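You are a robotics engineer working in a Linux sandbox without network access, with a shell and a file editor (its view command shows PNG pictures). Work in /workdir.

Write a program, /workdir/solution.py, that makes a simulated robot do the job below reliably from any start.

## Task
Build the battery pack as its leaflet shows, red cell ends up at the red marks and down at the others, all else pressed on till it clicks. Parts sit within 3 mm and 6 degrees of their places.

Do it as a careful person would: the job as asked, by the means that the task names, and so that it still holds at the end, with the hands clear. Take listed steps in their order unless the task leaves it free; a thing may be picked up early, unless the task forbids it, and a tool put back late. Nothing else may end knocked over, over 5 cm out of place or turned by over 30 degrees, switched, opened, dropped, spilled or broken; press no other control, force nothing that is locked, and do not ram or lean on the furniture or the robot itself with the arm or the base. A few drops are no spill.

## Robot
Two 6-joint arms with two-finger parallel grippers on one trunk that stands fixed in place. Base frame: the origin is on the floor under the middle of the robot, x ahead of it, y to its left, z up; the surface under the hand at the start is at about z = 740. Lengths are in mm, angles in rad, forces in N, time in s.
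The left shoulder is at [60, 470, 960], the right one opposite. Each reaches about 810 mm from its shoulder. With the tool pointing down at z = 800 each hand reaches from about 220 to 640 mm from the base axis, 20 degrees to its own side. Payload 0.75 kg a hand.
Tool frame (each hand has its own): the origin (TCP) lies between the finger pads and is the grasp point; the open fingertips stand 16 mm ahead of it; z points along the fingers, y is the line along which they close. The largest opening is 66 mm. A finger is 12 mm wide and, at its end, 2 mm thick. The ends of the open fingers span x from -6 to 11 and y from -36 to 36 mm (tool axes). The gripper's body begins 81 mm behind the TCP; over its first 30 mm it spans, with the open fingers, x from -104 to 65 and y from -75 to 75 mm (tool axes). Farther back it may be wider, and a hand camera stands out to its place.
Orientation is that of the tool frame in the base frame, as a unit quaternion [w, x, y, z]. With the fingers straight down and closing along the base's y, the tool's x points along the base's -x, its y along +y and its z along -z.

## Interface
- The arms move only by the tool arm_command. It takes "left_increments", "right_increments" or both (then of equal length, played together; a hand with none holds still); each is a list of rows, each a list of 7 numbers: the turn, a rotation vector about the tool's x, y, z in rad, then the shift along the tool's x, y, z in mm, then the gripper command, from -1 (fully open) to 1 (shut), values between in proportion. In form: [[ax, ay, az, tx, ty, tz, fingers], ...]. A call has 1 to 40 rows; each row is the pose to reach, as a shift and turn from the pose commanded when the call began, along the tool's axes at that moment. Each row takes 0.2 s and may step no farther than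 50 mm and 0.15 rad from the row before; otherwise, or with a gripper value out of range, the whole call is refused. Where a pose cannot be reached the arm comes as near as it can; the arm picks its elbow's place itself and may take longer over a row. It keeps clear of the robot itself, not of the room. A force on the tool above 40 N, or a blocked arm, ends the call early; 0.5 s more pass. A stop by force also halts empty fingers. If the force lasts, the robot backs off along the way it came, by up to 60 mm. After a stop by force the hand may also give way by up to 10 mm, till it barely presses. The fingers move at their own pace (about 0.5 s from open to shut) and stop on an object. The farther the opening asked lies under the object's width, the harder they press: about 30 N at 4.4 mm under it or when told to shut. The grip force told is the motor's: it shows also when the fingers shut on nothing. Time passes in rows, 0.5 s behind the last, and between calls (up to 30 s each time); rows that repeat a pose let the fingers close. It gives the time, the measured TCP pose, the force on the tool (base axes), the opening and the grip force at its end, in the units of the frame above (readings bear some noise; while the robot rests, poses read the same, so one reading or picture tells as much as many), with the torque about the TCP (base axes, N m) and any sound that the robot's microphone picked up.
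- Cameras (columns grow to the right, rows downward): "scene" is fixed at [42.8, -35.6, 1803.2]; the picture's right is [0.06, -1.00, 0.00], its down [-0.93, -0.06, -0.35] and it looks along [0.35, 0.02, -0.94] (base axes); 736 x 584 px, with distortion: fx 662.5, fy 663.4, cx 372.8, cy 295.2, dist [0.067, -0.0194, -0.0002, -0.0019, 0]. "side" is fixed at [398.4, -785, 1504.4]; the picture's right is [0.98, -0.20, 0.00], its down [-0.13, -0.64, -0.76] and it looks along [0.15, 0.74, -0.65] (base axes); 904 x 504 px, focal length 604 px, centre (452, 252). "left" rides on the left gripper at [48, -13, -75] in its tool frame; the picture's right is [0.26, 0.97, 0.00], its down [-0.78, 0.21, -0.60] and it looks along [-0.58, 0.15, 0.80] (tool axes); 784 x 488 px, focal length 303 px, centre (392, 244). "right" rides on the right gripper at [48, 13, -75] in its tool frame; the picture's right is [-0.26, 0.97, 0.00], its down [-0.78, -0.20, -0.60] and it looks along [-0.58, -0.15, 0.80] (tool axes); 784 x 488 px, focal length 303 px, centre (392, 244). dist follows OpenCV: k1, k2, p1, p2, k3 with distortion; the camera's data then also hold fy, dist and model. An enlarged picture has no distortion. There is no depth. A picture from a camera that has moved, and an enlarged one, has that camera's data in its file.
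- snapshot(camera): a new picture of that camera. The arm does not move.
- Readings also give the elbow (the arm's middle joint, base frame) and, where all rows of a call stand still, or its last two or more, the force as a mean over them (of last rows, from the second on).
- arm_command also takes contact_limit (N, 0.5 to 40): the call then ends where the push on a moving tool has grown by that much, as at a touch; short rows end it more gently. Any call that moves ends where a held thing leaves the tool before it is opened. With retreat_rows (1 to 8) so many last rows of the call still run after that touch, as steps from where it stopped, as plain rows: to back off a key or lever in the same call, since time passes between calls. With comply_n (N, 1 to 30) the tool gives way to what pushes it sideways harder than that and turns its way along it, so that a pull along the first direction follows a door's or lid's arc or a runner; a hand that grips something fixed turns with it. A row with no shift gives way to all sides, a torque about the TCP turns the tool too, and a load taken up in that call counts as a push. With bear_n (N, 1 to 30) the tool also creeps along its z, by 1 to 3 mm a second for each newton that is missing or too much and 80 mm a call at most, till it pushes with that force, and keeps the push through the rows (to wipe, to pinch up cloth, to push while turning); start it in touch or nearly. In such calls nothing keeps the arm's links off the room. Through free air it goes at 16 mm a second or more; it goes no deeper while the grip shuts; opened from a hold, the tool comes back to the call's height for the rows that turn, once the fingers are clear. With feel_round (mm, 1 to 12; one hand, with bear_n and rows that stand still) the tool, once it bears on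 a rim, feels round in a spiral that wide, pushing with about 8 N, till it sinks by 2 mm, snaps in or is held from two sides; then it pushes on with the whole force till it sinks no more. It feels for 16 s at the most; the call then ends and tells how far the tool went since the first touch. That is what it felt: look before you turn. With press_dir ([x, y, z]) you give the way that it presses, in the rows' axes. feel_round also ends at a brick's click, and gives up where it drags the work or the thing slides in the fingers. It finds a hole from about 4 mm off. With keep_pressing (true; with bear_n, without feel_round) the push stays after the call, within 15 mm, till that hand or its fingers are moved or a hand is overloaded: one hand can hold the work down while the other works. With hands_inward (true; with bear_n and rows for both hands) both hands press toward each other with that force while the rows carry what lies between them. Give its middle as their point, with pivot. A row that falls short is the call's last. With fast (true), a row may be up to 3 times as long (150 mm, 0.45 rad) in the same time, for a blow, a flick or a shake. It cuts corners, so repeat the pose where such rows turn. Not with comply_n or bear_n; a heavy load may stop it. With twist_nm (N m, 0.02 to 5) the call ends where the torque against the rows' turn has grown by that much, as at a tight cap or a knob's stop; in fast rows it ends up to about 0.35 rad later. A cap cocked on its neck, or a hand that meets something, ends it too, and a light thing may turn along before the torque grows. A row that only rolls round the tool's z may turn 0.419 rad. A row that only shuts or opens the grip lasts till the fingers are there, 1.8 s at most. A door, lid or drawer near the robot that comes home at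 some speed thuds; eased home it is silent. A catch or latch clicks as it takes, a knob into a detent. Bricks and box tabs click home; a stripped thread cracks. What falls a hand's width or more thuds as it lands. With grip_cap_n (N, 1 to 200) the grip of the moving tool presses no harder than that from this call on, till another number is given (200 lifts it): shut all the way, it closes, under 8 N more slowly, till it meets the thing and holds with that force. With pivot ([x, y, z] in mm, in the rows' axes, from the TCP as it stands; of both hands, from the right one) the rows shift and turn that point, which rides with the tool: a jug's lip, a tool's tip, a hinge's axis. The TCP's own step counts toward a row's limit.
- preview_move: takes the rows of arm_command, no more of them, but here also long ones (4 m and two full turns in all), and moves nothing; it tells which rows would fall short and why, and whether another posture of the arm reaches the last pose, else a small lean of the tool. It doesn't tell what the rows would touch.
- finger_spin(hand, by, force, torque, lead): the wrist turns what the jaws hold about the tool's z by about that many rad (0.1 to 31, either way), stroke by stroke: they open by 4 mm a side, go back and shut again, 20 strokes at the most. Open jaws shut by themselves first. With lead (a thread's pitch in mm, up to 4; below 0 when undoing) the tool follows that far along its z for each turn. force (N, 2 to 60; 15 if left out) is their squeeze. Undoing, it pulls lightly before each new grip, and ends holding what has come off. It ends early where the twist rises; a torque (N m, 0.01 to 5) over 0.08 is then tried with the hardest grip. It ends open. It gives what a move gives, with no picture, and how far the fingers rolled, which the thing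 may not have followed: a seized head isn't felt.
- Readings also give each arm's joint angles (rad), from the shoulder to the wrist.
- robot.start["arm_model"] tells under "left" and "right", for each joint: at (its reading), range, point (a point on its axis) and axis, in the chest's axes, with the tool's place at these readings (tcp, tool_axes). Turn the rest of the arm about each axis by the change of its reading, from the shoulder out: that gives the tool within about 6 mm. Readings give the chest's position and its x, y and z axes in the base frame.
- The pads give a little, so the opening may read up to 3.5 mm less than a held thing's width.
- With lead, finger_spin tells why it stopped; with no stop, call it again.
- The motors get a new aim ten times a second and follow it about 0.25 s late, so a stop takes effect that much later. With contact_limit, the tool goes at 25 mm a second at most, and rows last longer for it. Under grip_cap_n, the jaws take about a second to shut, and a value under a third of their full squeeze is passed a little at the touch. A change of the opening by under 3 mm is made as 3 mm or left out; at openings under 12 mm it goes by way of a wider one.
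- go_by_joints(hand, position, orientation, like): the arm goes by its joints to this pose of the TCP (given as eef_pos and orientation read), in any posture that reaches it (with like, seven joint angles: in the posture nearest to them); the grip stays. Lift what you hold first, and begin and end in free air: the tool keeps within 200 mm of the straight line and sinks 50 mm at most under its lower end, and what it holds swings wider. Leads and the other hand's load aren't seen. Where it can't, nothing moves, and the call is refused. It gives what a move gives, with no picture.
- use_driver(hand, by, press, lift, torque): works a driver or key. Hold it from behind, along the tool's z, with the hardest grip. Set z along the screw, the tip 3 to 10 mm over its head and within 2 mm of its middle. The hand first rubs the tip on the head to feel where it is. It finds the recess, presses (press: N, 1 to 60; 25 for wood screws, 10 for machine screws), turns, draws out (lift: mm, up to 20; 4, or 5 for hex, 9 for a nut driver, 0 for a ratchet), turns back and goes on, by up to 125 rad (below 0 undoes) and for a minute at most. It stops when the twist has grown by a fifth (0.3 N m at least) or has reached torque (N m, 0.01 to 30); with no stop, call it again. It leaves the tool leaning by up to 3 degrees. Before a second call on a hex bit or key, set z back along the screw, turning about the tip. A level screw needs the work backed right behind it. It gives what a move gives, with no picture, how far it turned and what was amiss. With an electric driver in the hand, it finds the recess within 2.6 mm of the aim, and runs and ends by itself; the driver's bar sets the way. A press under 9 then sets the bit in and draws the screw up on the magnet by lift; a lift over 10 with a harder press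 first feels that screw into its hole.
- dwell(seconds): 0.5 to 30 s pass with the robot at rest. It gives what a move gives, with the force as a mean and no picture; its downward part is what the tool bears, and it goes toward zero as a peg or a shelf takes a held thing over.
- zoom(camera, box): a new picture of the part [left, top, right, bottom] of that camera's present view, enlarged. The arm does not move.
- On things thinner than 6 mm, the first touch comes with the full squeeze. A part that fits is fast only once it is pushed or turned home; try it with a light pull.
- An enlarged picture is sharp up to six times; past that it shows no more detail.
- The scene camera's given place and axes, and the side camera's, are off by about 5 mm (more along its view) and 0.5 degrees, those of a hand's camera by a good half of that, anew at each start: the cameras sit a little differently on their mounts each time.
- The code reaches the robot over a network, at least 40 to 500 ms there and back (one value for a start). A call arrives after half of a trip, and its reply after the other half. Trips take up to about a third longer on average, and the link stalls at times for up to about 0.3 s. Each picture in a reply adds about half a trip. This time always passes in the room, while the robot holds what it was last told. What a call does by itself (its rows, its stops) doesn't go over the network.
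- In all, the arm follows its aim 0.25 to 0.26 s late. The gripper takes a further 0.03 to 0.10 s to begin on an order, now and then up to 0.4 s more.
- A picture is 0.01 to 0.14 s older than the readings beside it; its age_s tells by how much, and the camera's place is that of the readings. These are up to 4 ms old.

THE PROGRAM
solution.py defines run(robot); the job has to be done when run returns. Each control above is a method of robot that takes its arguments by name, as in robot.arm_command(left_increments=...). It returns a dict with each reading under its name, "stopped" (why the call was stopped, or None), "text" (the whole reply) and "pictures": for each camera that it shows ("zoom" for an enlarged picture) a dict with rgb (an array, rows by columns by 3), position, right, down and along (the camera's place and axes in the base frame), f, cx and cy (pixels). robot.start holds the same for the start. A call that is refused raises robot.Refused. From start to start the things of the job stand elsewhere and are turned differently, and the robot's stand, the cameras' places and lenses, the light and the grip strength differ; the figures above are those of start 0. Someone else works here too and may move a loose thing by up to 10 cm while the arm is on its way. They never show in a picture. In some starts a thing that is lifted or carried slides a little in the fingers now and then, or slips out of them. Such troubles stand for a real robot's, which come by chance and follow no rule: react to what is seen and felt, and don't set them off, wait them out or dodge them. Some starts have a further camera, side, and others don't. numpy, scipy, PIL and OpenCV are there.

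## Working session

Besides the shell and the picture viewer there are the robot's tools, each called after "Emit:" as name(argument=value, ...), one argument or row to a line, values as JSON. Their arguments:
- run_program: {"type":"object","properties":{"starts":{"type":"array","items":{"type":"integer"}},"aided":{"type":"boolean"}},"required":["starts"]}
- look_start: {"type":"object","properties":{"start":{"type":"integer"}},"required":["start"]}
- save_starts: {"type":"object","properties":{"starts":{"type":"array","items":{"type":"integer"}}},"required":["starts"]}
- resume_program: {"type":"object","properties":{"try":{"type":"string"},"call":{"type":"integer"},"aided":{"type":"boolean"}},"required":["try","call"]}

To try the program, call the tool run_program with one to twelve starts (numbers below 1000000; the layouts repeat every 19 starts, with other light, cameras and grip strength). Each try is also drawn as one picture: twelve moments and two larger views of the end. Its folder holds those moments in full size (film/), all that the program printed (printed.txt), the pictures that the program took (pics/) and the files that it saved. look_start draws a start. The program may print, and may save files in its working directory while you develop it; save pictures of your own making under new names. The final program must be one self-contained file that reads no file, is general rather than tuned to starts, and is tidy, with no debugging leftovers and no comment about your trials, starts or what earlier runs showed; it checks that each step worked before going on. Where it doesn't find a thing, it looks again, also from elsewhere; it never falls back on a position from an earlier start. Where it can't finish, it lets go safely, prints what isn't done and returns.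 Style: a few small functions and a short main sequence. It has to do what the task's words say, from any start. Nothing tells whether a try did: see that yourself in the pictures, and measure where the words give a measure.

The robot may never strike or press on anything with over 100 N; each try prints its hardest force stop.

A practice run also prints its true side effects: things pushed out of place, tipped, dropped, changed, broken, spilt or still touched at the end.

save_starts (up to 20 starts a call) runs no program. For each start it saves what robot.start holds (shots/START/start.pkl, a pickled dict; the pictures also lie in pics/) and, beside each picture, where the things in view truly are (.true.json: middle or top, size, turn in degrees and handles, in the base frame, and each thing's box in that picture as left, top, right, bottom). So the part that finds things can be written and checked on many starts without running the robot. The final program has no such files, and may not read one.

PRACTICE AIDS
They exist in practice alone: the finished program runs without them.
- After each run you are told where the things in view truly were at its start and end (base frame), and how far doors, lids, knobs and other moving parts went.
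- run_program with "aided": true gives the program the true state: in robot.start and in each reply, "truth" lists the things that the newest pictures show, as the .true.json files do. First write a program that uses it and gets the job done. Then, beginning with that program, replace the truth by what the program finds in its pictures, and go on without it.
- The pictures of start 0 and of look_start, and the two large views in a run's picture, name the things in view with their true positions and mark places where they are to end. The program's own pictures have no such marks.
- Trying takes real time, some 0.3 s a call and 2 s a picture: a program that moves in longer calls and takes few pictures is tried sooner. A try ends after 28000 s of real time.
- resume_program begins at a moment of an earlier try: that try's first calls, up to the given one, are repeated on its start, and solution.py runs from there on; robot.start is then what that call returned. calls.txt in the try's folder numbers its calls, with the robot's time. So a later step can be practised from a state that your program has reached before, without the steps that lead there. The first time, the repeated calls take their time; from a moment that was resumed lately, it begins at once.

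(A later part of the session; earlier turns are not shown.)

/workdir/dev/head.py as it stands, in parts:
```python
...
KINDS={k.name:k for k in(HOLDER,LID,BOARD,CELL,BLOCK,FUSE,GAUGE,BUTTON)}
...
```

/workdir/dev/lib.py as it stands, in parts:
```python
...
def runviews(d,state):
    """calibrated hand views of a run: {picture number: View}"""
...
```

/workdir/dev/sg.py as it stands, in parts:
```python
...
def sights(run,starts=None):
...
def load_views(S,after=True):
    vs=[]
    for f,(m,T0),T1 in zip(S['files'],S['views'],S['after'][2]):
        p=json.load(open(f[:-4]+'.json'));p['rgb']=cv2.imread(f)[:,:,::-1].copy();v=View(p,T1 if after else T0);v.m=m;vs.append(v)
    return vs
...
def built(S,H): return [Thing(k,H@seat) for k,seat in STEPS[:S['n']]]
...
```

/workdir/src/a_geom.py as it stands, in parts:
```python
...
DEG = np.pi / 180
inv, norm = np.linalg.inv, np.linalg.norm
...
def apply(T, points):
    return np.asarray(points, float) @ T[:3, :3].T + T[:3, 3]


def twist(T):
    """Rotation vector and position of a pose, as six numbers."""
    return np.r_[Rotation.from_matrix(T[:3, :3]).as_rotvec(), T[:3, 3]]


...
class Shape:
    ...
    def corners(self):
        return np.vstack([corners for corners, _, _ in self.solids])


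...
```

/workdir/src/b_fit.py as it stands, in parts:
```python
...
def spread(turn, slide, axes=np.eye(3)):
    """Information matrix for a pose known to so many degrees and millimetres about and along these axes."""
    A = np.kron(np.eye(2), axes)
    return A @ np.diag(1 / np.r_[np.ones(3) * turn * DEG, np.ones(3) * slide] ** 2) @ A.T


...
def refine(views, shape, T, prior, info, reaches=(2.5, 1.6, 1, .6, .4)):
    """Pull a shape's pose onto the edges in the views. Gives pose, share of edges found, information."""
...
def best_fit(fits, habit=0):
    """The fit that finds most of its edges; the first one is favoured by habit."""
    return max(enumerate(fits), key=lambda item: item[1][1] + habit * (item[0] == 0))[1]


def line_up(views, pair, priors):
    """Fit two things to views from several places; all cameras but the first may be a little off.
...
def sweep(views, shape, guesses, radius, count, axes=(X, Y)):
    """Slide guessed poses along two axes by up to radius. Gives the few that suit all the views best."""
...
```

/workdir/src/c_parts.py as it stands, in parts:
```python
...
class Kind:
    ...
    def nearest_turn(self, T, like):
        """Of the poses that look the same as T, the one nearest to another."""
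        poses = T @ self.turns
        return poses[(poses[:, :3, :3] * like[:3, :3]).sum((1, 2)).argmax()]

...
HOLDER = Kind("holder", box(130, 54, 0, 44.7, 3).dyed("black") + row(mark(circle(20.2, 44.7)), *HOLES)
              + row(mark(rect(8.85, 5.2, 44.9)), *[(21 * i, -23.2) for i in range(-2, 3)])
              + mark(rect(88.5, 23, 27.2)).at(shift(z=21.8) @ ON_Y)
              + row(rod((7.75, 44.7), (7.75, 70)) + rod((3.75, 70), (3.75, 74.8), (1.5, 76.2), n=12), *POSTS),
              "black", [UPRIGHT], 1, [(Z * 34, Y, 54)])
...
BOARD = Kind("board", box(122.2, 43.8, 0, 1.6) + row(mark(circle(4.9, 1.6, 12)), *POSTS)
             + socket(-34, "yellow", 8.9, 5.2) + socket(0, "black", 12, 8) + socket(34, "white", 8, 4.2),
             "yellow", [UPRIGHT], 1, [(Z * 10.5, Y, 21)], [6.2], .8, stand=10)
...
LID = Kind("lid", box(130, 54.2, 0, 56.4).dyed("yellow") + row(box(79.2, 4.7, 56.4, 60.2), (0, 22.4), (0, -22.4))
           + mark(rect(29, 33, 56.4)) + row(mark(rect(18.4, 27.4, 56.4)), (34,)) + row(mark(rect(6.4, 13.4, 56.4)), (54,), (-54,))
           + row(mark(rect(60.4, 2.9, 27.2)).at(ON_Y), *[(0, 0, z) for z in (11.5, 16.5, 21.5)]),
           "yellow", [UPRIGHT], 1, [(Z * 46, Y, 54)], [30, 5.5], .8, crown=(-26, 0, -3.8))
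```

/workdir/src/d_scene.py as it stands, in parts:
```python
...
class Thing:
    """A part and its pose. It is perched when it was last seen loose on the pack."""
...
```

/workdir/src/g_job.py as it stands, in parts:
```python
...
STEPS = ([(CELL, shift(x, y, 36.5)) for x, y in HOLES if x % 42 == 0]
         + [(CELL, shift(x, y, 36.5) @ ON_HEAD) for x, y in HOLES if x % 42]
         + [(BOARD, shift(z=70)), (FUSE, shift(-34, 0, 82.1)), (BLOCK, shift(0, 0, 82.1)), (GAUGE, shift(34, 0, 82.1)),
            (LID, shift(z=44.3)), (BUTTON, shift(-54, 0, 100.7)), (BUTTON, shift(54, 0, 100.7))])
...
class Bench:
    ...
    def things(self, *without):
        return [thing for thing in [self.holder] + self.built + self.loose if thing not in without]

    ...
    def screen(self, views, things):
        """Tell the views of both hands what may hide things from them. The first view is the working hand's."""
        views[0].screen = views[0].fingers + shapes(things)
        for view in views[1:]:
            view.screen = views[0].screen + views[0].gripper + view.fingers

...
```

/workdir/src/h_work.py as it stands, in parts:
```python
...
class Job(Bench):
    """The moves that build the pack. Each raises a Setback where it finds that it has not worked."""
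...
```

View /workdir/v/a.png

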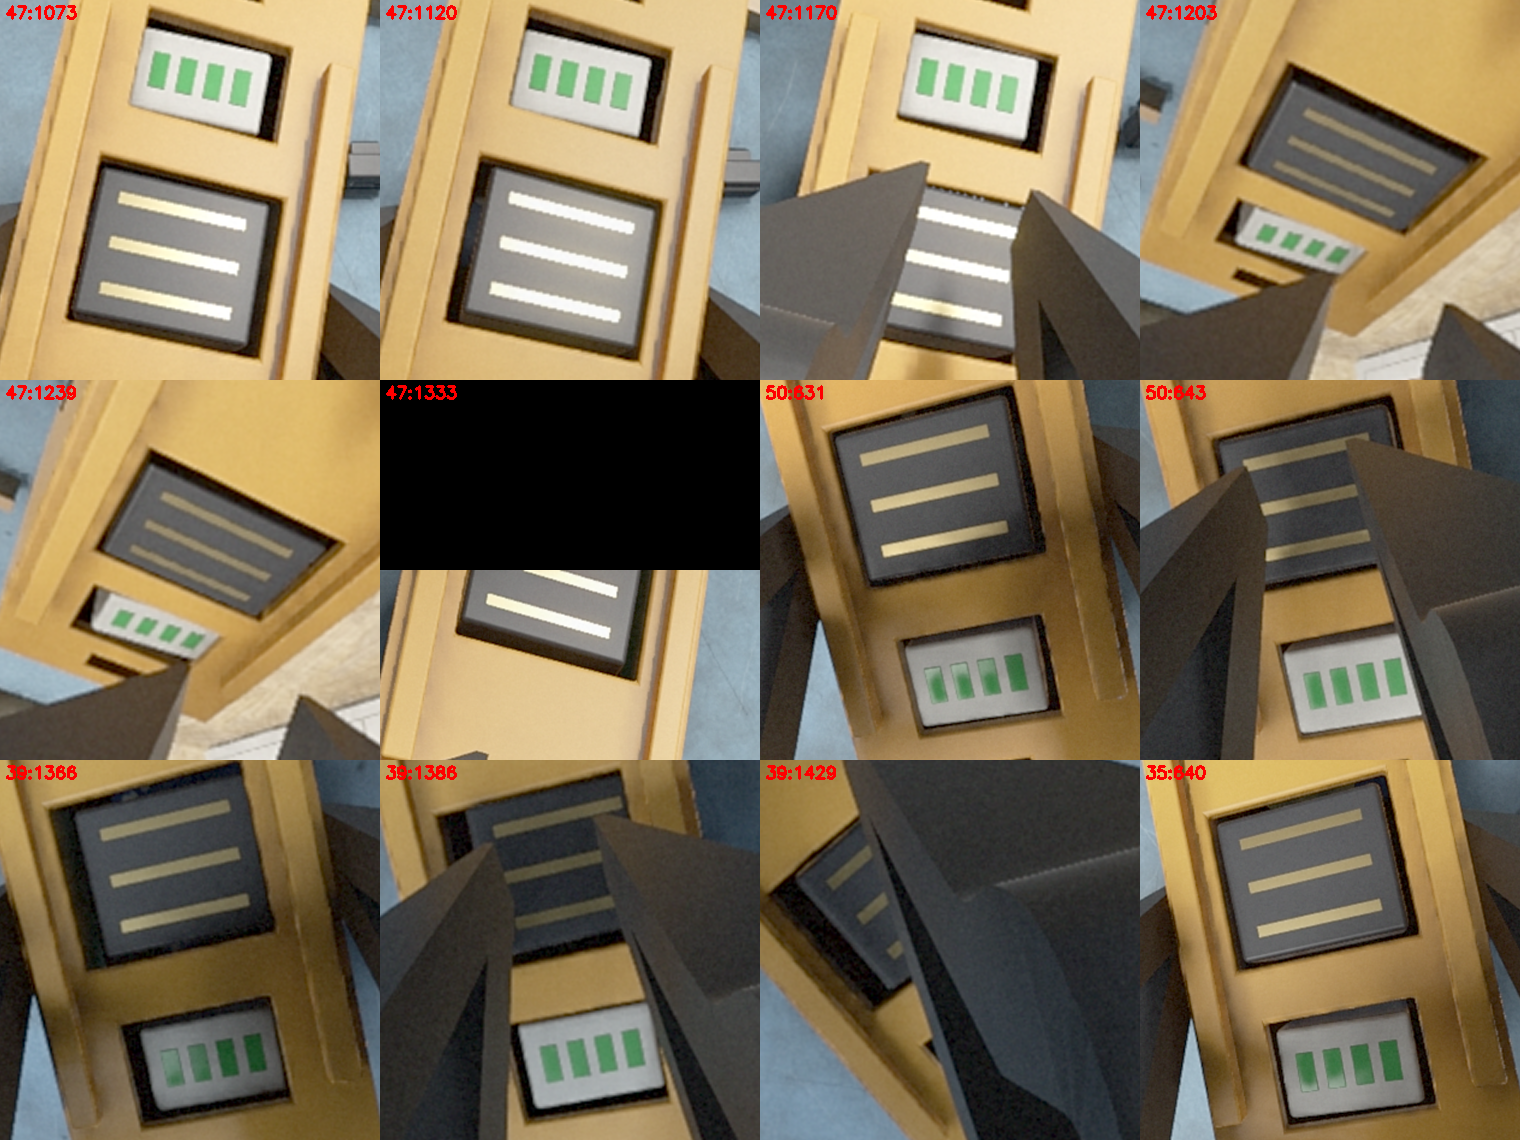

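```bash
cd /workdir/dev && cat > s7.py <<'E'
from sg import *
run=int(sys.argv[1]);ims=[]
for s in map(int,sys.argv[2].split(',')):
  Ss=sights(run,[s]);V=runviews(Ss[0]['d'],Ss[0]['state'])
  for S in Ss:
    if S['kind'] not in('terminal block','gauge','lid','fuse') : continue
    held=len(S['args'][0][0])>12
    if S['kind']=='lid' and len(S['views'])<3: continue
    H=S['after'][1];vs=load_views(S);things=[Thing(HOLDER,H)]+built(S,H)+[Thing(KINDS[S['kind']],S['after'][0])]
    for v in vs: v.fingers=V[v.m].fingers;v.gripper=V[v.m].gripper
    job=Job.__new__(Job);line=''
    for th in things[12:]:
        if th.kind is LID or held and th is things[-1]: continue
        b=things[11];job.screen(vs,[t for t in things if t not in(th,b)]);pair=[Thing(BOARD,b.T),Thing(th.kind,th.T)]
        seat=[t for k,t in STEPS if k is th.kind][0];seat=inv(STEPS[10][1])@seat
        job.screen(vs,[t for t in things if t is not th])
        pair[1].T=best_fit(refine(vs,th.kind.shape,G,G,spread(4,3)) for G in [th.T]+sweep(vs,th.kind.shape,[th.T],4,2))[0]
        job.screen(vs,[t for t in things if t not in(th,b)])
        q=line_up(vs,pair,[(b.T,spread(1,2)),(pair[1].T,spread(4,3))]);rel=inv(pair[0].T)@pair[1].T;rel=th.kind.nearest_turn(rel,seat)
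        line+=' | %s q%.2f %s top %s'%(th.kind.name[:2],q,(twist(rel)[:3]/DEG).round(1),(apply(rel,Z*th.kind.corners[:,2].max())-apply(seat,Z*th.kind.corners[:,2].max())).round(1))
    if line: print(s,S['m'],S['kind'][:2],'H' if held else 'C',line)
E
python s7.py 30 39,47 | sed 's/  */ /g; s/\[ /[/g'
```

```text
39 1037 fu C | fu q0.61 [0.8 0.4 -2. ] top [-0.2 -0.3 0.1]
39 1065 te H | fu q0.43 [-0.8 -1.3 -1.4] top [3.2 0.2 0.3]
39 1070 te H | fu q0.68 [-1.2 -0.4 -1.7] top [-0.2 0.2 0.3]
39 1078 te H | fu q0.64 [-2.7 -1.9 -2.1] top [-0.4 0.5 0.3]
39 1083 te H | fu q0.22 [-2.5 -0.7 -2.2] top [-0.2 0.5 0.4]
39 1146 te H | fu q0.64 [0. -0.8 -0.6] top [1. -0.5 -0.6]
39 1158 te H | fu q0.57 [-0.5 -0.9 -0.4] top [1.7 -0.6 -1. ]
39 1173 te H | fu q0.50 [-0.6 0.8 -1.4] top [-0.9 0.3 0.7]
39 1182 te H | fu q0.64 [-0.1 -0.1 -1.1] top [-0.2 -0.1 0.3]
39 1197 te C | fu q0.50 [-1. -0.3 -2.2] top [-0.8 0.4 0.8] | te q0.88 [-1.5 -0. -0.5] top [0.1 0.5 0.3]
39 1265 ga H | fu q0.59 [-0.3 0. -0.7] top [-0.5 -1. 0.7] | te q0.64 [-0.9 0.6 -0.2] top [0.1 0.2 0.1]
39 1270 ga H | fu q0.50 [0.2 0.1 -0.6] top [-0.6 -1.1 0.6] | te q0.70 [-0.4 0.4 0.1] top [-0. 0. 0.3]
39 1285 ga H | fu q0.50 [0.6 -0.4 -1.2] top [-1.3 -2.1 1.5] | te q0.55 [-0.5 0.1 0. ] top [0.1 0.2 0.1]
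39 1302 ga C | fu q0.50 [-0.4 0.3 -0.1] top [-0.8 -1.4 1. ] | te q0.60 [-1.3 -0. 0. ] top [0.3 0.8 -0.2] | ga q0.73 [-0.8 1.6 -1. ] top [1.5 0.7 -0.7]
39 1335 li H | fu q0.50 [-2.9 -0.9 -2.5] top [-0.1 0.3 0.4] | te q0.36 [2.7 -0.6 -1.5] top [-0.5 -0.8 2.8] | ga q0.50 [-1.3 2.9 -1. ] top [1.9 1.5 -0.8]
39 1340 li H | fu q0.50 [-2.5 -0.6 -2.8] top [-0.1 0.3 0.3] | te q0.50 [3.2 -0.2 -1.6] top [-0.4 -1. 2.9] | ga q0.50 [1. 2.3 -0.9] top [1.9 1.3 -0.2]
39 1348 li H | fu q0.50 [0.2 -0.3 -0.7] top [0.6 0.1 -0.9] | te q0.50 [0.2 -0.3 -0.7] top [0.9 -0.2 -1. ] | ga q0.50 [0.5 -0. -0.2] top [1.1 0.6 -1. ]
39 1359 li H | fu q0.50 [0. 0. -0.] top [0. 0. 0.] | te q0.50 [0. 0. -0.] top [-0. 0. 0.] | ga q0.50 [0. 0. -0.] top [0. 0. 0.]
39 1393 li C | fu q0.50 [0. 0. -0.] top [0. 0. -0.] | te q0.51 [4. 1.4 -1. ] top [0.7 5. 1.2] | ga q0.67 [0.7 1.5 -0.5] top [0.8 2.1 0.9]
39 1436 li C | fu q0.50 [-0. -0. 0.] top [0. 0. 0.] | te q0.48 [0.6 -1.1 -0.6] top [-0.8 3.7 1.3] | ga q0.63 [-1.4 -4.4 -1.4] top [0.6 1. -0.3]
47 772 fu C | fu q0.64 [4. 1.8 0.9] top [0.8 -0.9 0.4]
47 799 te H | fu q0.50 [2.4 0.5 1.1] top [0.3 -0.7 0.5]
47 804 te H | fu q0.50 [2.6 0.7 1.3] top [-0. -0.9 0.8]
47 807 te H | fu q0.75 [2.4 0.6 1.2] top [0.3 -0.7 0.4]
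47 821 te C | fu q0.75 [2. 2.7 1. ] top [0.8 -0.6 0.3] | te q0.79 [-0.4 -2.2 -0.2] top [-0.9 0.1 0.5]
47 895 ga H | fu q0.75 [1.5 -0.1 2.4] top [0.5 -0.5 0.7] | te q0.67 [-1.1 -2. -0.6] top [-0.7 0.3 0.7]
47 901 ga H | fu q0.72 [1.7 3.1 2.4] top [0.8 -0.6 0.6] | te q0.78 [-0.7 -2.3 -0.2] top [-0.9 0.4 0.7]
47 909 ga H | fu q0.72 [0.4 2.4 0.4] top [1.2 -0.4 0.5] | te q0.77 [-0.8 -2. -0.3] top [-0.8 0.4 0.7]
47 923 ga C | fu q0.50 [0.8 -0.1 0.4] top [-0.7 -0.5 1.2] | te q0.38 [-0.8 -1.8 -0.3] top [1. 0.2 0.1] | ga q0.74 [0.1 1.1 0.4] top [0.6 -0.2 0.7]
47 959 li H | fu q0.50 [0.7 -0.9 0.7] top [-1.9 2.2 0.4] | te q0.50 [0.3 -1.6 0.8] top [-0.5 1.9 -0.1] | ga q0.50 [1.7 0.1 -1.9] top [1.1 0.7 -0.2]
47 964 li H | fu q0.50 [-0.1 -0.3 -0.6] top [0.8 -0.5 -1. ] | te q0.50 [-2.6 -0.8 1.3] top [0.2 4.8 -0.4] | ga q0.50 [-3.1 1.9 0.7] top [1.7 4.1 0.4]
47 1044 li H | fu q0.50 [0.2 1.6 0.3] top [-0.2 1.7 -0.4] | te q0.50 [-0.8 1.9 3.4] top [-1.1 6.7 -1.1] | ga q0.50 [-4.3 -1.3 -2.2] top [-0.1 1.3 1.1]
47 1051 li H | fu q0.50 [0. 0.3 0.1] top [-0.4 -0.1 -0.6] | te q0.50 [0.1 0.3 0.1] top [-0.5 -0.1 -0.9] | ga q0.50 [0.1 0.3 0.1] top [-0.5 0. -1. ]
47 1065 li H | fu q0.50 [0. -0. 0.] top [0. 0. 0.] | te q0.50 [0. -0. 0.] top [0. 0. 0.] | ga q0.50 [0. -0. 0.] top [0. 0. 0.]
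47 1093 li H | fu q0.50 [0. 0. -0.] top [0. 0. 0.] | te q0.50 [0. 0. -0.] top [0. 0. 0.] | ga q0.50 [0. 0. -0.] top [0. -0. 0.]
47 1109 li H | fu q0.50 [0. -0. -0.] top [0. -0. -0.] | te q0.50 [0. -0. -0.] top [0. -0. -0.] | ga q0.50 [0. -0. -0.] top [0. 0. -0.]
47 1141 li H | fu q0.50 [-0. 0. -0.] top [-0. 0. 0.] | te q0.50 [-0. 0. -0.] top [0. -0. 0.] | ga q0.50 [-0. 0. -0.] top [0. 0. 0.]
```

```bash
cd /workdir && wc -l src/*.py && cat src/a_geom.py src/b_fit.py
```

```text
  157 src/a_geom.py
  189 src/b_fit.py
  109 src/c_parts.py
  196 src/d_scene.py
  354 src/e_arm.py
  138 src/f_plan.py
  212 src/g_job.py
  281 src/h_work.py
 1636 total
import copy
import functools
import itertools

import cv2
import numpy as np
from scipy.linalg import block_diag
from scipy.optimize import least_squares, lsq_linear
from scipy.spatial import cKDTree
from scipy.spatial.transform import Rotation

# ---------------------------------------------------------------- poses (mm, rad)

X, Y, Z = np.eye(3)
DEG = np.pi / 180
inv, norm = np.linalg.inv, np.linalg.norm


def pose(turn=(0, 0, 0), at=(0, 0, 0)):
    """A 4x4 pose from a rotation vector or matrix and a position."""
    turn = np.asarray(turn, float)
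    T = np.eye(4)
    T[:3, :3] = cv2.Rodrigues(turn)[0] if turn.ndim == 1 else turn
    T[:3, 3] = at
    return T


def shift(x=0, y=0, z=0):
    return pose(at=(x, y, z))


def apply(T, points):
    return np.asarray(points, float) @ T[:3, :3].T + T[:3, 3]


def twist(T):
    """Rotation vector and position of a pose, as six numbers."""
    return np.r_[Rotation.from_matrix(T[:3, :3]).as_rotvec(), T[:3, 3]]


def untwist(v):
    return pose(v[:3], v[3:])


def adjoint(T):
    """The matrix that takes a small twist from the pose's own axes into the outer ones."""
    R = T[:3, :3]
    return np.block([[R, 0 * R], [np.cross(T[:3, 3], R.T).T, R]])


def unit(v):
    return v / (norm(v, axis=-1, keepdims=True) + 1e-12)


# ---------------------------------------------------------------- shapes

class Shape:
    """Convex solids (corners, planes, colour), and short pieces of the edges that a camera may see on them.

    A row of edges holds middle, direction, the two faces' normals, length and whether
    the edge shows on the outline only (0), always (1) or off the outline only (2).
    """

    def __init__(self, edges, solids=()):
        self.edges, self.solids = edges, list(solids)

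    def __add__(self, other):
        return Shape(np.vstack([self.edges, other.edges]), self.solids + other.solids)

    def at(self, T):
        edges = self.edges.copy()
        edges[:, :12] = (edges[:, :12].reshape(-1, 3) @ T[:3, :3].T).reshape(-1, 12)
        edges[:, :3] += T[:3, 3]
        return Shape(edges, [(apply(T, corners), planes @ inv(T), colour) for corners, planes, colour in self.solids])

    def dyed(self, colour):
        return Shape(self.edges, [(corners, planes, colour) for corners, planes, _ in self.solids])

    def corners(self):
        return np.vstack([corners for corners, _, _ in self.solids])


NOTHING = Shape(np.zeros((0, 14)))


def cut(a, b, n1, n2, crisp):
    """Edges from a to b, cut into pieces of about 2.5 mm."""
    length = norm(b - a, axis=1)
    count = np.ceil(length / 2.513).astype(int)
    i = np.repeat(np.arange(len(a)), count)
    t = np.concatenate([(np.arange(n) + .5) / n for n in count])[:, None]
    return np.c_[a[i] + t * (b - a)[i], unit(b - a)[i], n1[i], n2[i], length[i] / count[i], crisp[i]]


def rect(w, d, z, r=0):
    """A rectangle at height z, its corners rounded by r."""
    arc = np.array([0, 30, 60, 90] if r else [0]) * DEG
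    return np.array([[sx * (w / 2 - r) + r * np.cos(a + k * np.pi / 2),
                      sy * (d / 2 - r) + r * np.sin(a + k * np.pi / 2), z]
                     for k, (sx, sy) in enumerate([(1, 1), (-1, 1), (-1, -1), (1, -1)]) for a in arc])


def circle(diameter, z, n=24):
    a = np.arange(n) * 2 * np.pi / n
    return np.c_[diameter / 2 * np.cos(a), diameter / 2 * np.sin(a), np.full(n, z)]


def solid(*rings):
    """The convex solid through these rings, listed from the bottom up."""
    v = np.array(rings)
    nxt = np.roll(v, -1, 1)
    side = unit(np.cross(nxt[1:] - v[:-1], v[1:] - nxt[:-1]))
    cap = np.broadcast_to(Z, v[:1].shape)
    faces = np.concatenate([-cap, side, cap])
    a, b, n1, n2 = (np.concatenate(pair).reshape(-1, 3) for pair in (
        (v, v[:-1]), (nxt, v[1:]), (faces[:-1], side), (faces[1:], np.roll(side, 1, 1))))
    normals = np.vstack([side.reshape(-1, 3), -Z, Z])
    corners = v.reshape(-1, 3)
    planes = np.c_[normals, -(corners @ normals.T).max(0)]
    return Shape(cut(a, b, n1, n2, (n1 * n2).sum(1) < .75), [(corners, planes, None)])


def box(w, d, z0, z1, r=0, creased=True):
    """A block with edges rounded by r; if creased, these show inside its outline too."""
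    if not r:
        return solid(rect(w, d, z0), rect(w, d, z1))
    steps = [(r * (1 - np.sin(a)), r * (1 - np.cos(a))) for a in np.array([10, 45, 90]) * DEG]
    heights = [(i, z0 + h) for i, h in steps] + [(i, z1 - h) for i, h in steps[::-1]]
    creases = box(w - .58 * r, d - .58 * r, z0 + .29 * r, z1 - .29 * r).edges
    creases[:, 13] = 2
    return solid(*[rect(w - 2 * i, d - 2 * i, z, r - i) for i, z in heights]) + (Shape(creases) if creased else NOTHING)


def rod(*levels, n=24):
    """A round solid from (diameter, height) pairs."""
    return solid(*[circle(diameter, z, n) for diameter, z in levels])


def mark(ring):
    """The outline of a hole or a print on a face that looks up."""
    up = np.broadcast_to(Z, ring.shape)
    return Shape(cut(ring, np.roll(ring, -1, 0), up, up, np.ones(len(ring))))


def row(shape, *places):
    return sum((shape.at(shift(*place)) for place in places), NOTHING)


def hidden(points, eye, solids, grow=-.15):
    """Which points have one of the solids between them and the eye."""
    out = np.zeros(len(points), bool)
    for _, planes, _ in solids:
        here = points @ planes[:, :3].T + planes[:, 3] - grow
        slope = planes[:, :3] @ eye + planes[:, 3] - grow - here
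        t = -here / np.where(abs(slope) < 1e-9, 1e-9, slope)
        out |= np.where(slope < 0, t, 0).max(1).clip(0) < np.where(slope >= 0, t, 1).min(1).clip(None, 1)
    return out


# ---------------------------------------------------------------- fitting shapes to pictures

class View:
    """A picture, its camera's pose, and what may stand in the way. Back takes a held part to where it was at the time."""

    back = np.eye(4)

    def __init__(self, picture, T=None, screen=NOTHING):
        self.rgb, self.f = picture["rgb"], picture["f"]
        self.centre = np.array([picture["cx"], picture["cy"]]) - .5
        self.size = np.array(self.rgb.shape[1::-1])
        self.T = camera_pose(picture) if T is None else T
        self.screen = screen
        self.tone = cv2.GaussianBlur(np.log(self.rgb.astype(np.float32) + 25), (0, 0), 1.0)

    def around(self, point, radius):
        """The part of the view within so many millimetres of a point."""
        uv, r = self.project(point), radius * self.scale(point)
        low = (uv - r).clip(0, self.size - 16).astype(int)
        high = (uv + r).clip(low + 16, self.size).astype(int)
        cx, cy = self.centre + .5 - low
        return View(dict(rgb=self.rgb[low[1]:high[1], low[0]:high[0]], f=self.f, cx=cx, cy=cy), self.T, self.screen)

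    def project(self, points):
        local = apply(inv(self.T), points)
        return local[..., :2] / local[..., 2:].clip(1) * self.f + self.centre

    def cast(self, uv, height):
        """Where the rays through these pixels meet a level plane."""
        uv = np.asarray(uv, float)
        rays = np.concatenate([(uv - self.centre) / self.f, np.ones_like(uv[..., :1])], -1) @ self.T[:3, :3].T
        return self.T[:3, 3] + rays * (height - self.T[2, 3]) / rays[..., 2:]

    def scale(self, point):
        """Pixels per millimetre at a point."""
        return self.f / max(apply(inv(self.T), point)[2], 1)

    def paint(self, shape):
        """For each pixel, the number of the shape's solid that it shows, or -1."""
        canvas = np.full(self.size[::-1], -1, np.int16)
        for i in np.argsort([corners[:, 2].max() for corners, _, _ in shape.solids]):
            hull = cv2.convexHull(self.project(shape.solids[i][0]).clip(-9999, 9999).astype(np.float32))
            cv2.fillConvexPoly(canvas, hull.round().astype(np.int32), int(i))
        return canvas

    def edges(self, shape, T, screen=NOTHING):
        """The edge pieces in sight: point on the shape, pixel, normal, length in pixels."""
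        e, eye = shape.edges, apply(inv(T), self.T[:3, 3])
        sight = unit(eye - e[:, :3])
        a, b = (sight * e[:, 6:9]).sum(1), (sight * e[:, 9:12]).sum(1)
        e = e[((a * b < 0) & (e[:, 13] < 2)) | ((e[:, 13] > 0) & (np.minimum(a, b) > .1 * e[:, 13]))]
        uv = self.project(apply(T, e[:, :3]))
        along = self.project(apply(T, e[:, :3] + e[:, 3:6] * e[:, 12:13])) - uv
        keep = ((uv > 3) & (uv < self.size - 4)).all(1)
        keep[keep] = ~hidden(e[keep, :3], eye, shape.solids)
        keep[keep] = ~hidden(apply(T, e[keep, :3]), self.T[:3, 3], self.screen.solids + screen.solids, .1)
        return e[keep, :3], uv[keep], unit(along[keep]) @ [[0, 1], [-1, 0]], norm(along[keep], axis=1)

    def nearest_edge(self, uv, normal, length, reach):
        """How far along each normal the likeliest edge lies, and how clear it is (0 to 1)."""
        steps = np.arange(-np.ceil(reach) - 2, np.ceil(reach) + 3)
        across = uv[:, None] + steps[:, None] * normal[:, None]
        along = (normal @ [[0, -1], [1, 0]] * length[:, None])[:, None]
        profile = sum(cv2.remap(self.tone, (across + k * along).astype(np.float32), None, cv2.INTER_LINEAR,
                                borderMode=cv2.BORDER_REPLICATE) for k in np.linspace(-.4, .4, 5)) / 5
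        slope = norm(profile[:, 2:] - profile[:, :-2], axis=2)
        before, peak, after = slope[:, :-2], slope[:, 1:-1], slope[:, 2:]
        clear = peak ** 2 / (peak ** 2 + .1 ** 2) * (peak >= np.maximum(before, after))
        offset = steps[2:-2] + ((before - after) / np.minimum(before - 2 * peak + after, -1e-6) / 2).clip(-1, 1)
        best = (clear * peak ** .25 * np.exp(-(offset / reach) ** 2)).argmax(1)
        rows = np.arange(len(uv))
        return offset[rows, best], clear[rows, best]

    def edge_maps(self, shrink):
        """How clearly an edge with each of eight normals shows, in a picture so much smaller."""
        tone = cv2.resize(self.tone, None, fx=1 / shrink, fy=1 / shrink, interpolation=cv2.INTER_AREA)
        gx, gy = (cv2.Sobel(tone, cv2.CV_32F, i, 1 - i) / 4 for i in (1, 0))
        xx, xy, yy = ((a * b).sum(2) for a, b in ((gx, gx), (gx, gy), (gy, gy)))
        maps = [((xx - yy) * np.cos(2 * a) + 2 * xy * np.sin(2 * a) - .4 * (xx + yy)).clip(0) / (xx + yy + .02)
                for a in np.arange(8) * np.pi / 8]
        return [cv2.GaussianBlur(m.astype(np.float32), (0, 0), 1.0) for m in maps]


def camera_pose(picture):
    axes = np.c_[picture["right"], picture["down"], picture["along"]]
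    return pose(Rotation.from_matrix(axes).as_matrix(), picture["position"])


def spread(turn, slide, axes=np.eye(3)):
    """Information matrix for a pose known to so many degrees and millimetres about and along these axes."""
    A = np.kron(np.eye(2), axes)
    return A @ np.diag(1 / np.r_[np.ones(3) * turn * DEG, np.ones(3) * slide] ** 2) @ A.T


def own_axes(info, T):
    A = np.kron(np.eye(2), T[:3, :3])
    return A.T @ info @ A


class Match:
    """The edge pieces of a shape, paired with the edges that a view shows within some millimetres of them."""

    def __init__(self, view, shape, T, reach, screen=NOTHING):
        self.view, (self.points, uv, self.normal, self.length) = view, view.edges(shape, T, screen)
        if len(uv):
            self.scale = view.scale(apply(T, self.points.mean(0)))
            self.reach = max(reach * self.scale, 2.5)
            offset, self.clear = view.nearest_edge(uv, self.normal, self.length, self.reach)
            self.target = (uv * self.normal).sum(1) + offset

    def weigh(self, T):
        """What the pairs tell of a pose: information, pull, length of edges met and of all edges."""
        if len(self.points) < 6:
            return np.zeros((6, 6)), np.zeros(6), 0, 1e-6
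        local, normal, sigma = inv(self.view.T) @ T, self.normal, .4 + .1 * self.scale
        p = apply(local, self.points)
        miss = self.target - (self.view.project(apply(T, self.points)) * normal).sum(1)
        grad = np.c_[normal, -(normal * p[:, :2]).sum(1) / p[:, 2]] * self.view.f / p[:, 2:] @ local[:3, :3]
        J, met = np.c_[np.cross(self.points, grad), grad], self.clear * self.length / self.scale
        w = met / 5 / sigma ** 2 / (1 + (miss / (.4 * self.reach)) ** 2) ** 2
        return J.T @ (J * w[:, None]), J.T @ (miss * w), met @ np.exp(-(miss / (2 * sigma)) ** 2), self.length.sum() / self.scale


def refine(views, shape, T, prior, info, reaches=(2.5, 1.6, 1, .6, .4)):
    """Pull a shape's pose onto the edges in the views. Gives pose, share of edges found, information."""
    info = own_axes(info, prior)
    for reach in reaches:
        matches = [Match(view, shape, T, reach) for view in views]
        for _ in range(3):
            seen, pull, met, total = map(sum, zip(*(match.weigh(T) for match in matches)))
            T = T @ untwist(np.linalg.solve(seen + info, pull - info @ twist(inv(prior) @ T)))
    return T, met / total, seen


def best_fit(fits, habit=0):
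    """The fit that finds most of its edges; the first one is favoured by habit."""
    return max(enumerate(fits), key=lambda item: item[1][1] + habit * (item[0] == 0))[1]


def line_up(views, pair, priors):
    """Fit two things to views from several places; all cameras but the first may be a little off.

    Priors hold a pose and an information matrix for each thing. Gives the share of the second
    thing's edges that is found in the view that suits it least.
    """
    def placed(i, k):
        return views[k].back @ pair[i].T if i else pair[i].T

    free = pair + views[1:]
    priors = priors + [(view.T, spread(.25, 1)) for view in views[1:]]
    infos, slots = [own_axes(info, T) for T, info in priors], np.eye(6 * len(free)).reshape(len(free), 6, -1)
    for reach in (1.6, 1, .6, .4):
        matches = {(i, k): Match(view, thing.kind.shape, placed(i, k), reach, pair[1 - i].kind.shape.at(placed(1 - i, k)))
                   for i, thing in enumerate(pair) for k, view in enumerate(views)}
        for _ in range(3):
            known, shares = block_diag(*infos), []
            pulls = -known @ np.concatenate([twist(inv(T) @ item.T) for item, (T, _) in zip(free, priors)])
            for (i, k), match in matches.items():
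                seen, pull, met, total = match.weigh(placed(i, k))
                A = slots[i] - (k > 0) * adjoint(inv(placed(i, k)) @ views[k].T) @ slots[k + 1]
                known, pulls = known + A.T @ seen @ A, pulls + A.T @ pull
                shares += [(met + 10) / (total + 20)] * i
            for item, step in zip(free, np.linalg.solve(known, pulls).reshape(-1, 6)):
                item.T = item.T @ untwist(step)
    return min(shares)


def sweep(views, shape, guesses, radius, count, axes=(X, Y)):
    """Slide guessed poses along two axes by up to radius. Gives the few that suit all the views best."""
    middle = apply(guesses[0], shape.edges[:, :3].mean(0))
    steps = np.linspace(-radius, radius, 2 * int(min(radius * 1.5, 80)) + 1)
    offsets = np.dstack(np.meshgrid(steps, steps)) @ np.array(axes)
    scores = np.zeros((len(guesses), len(steps), len(steps)), np.float32)
    for view in views:
        shrink = max(view.scale(middle) / 2, 1)
        moves = ((view.project(middle + offsets) - view.project(middle)) / shrink).clip(-200, 200)
        r = int(abs(moves).max()) + 1
        maps = [np.pad(m, r + 1) for m in view.edge_maps(shrink)]
        for total, T in zip(scores, guesses):
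            _, uv, normal, length = view.edges(shape, T)
            kinds = np.round(np.arctan2(normal[:, 1], normal[:, 0]) * 8 / np.pi).astype(int) % 8
            weights, score = length / (length.sum() + 20 * view.scale(middle)), np.zeros((2 * r + 1,) * 2, np.float32)
            for (u, v), kind, w in zip(np.round((uv + .5) / shrink + .5).astype(int), kinds, np.float32(weights)):
                score += w * maps[kind][v:v + 2 * r + 1, u:u + 2 * r + 1]
            total += cv2.remap(score, np.float32(moves + r), None, cv2.INTER_LINEAR)
    tops = np.argwhere(scores >= [cv2.dilate(total, np.ones((5, 5))) for total in scores])
    return [pose(at=offsets[i, j]) @ guesses[k] for k, i, j in tops[np.argsort(-scores[tuple(tops.T)])[:count]]]
```

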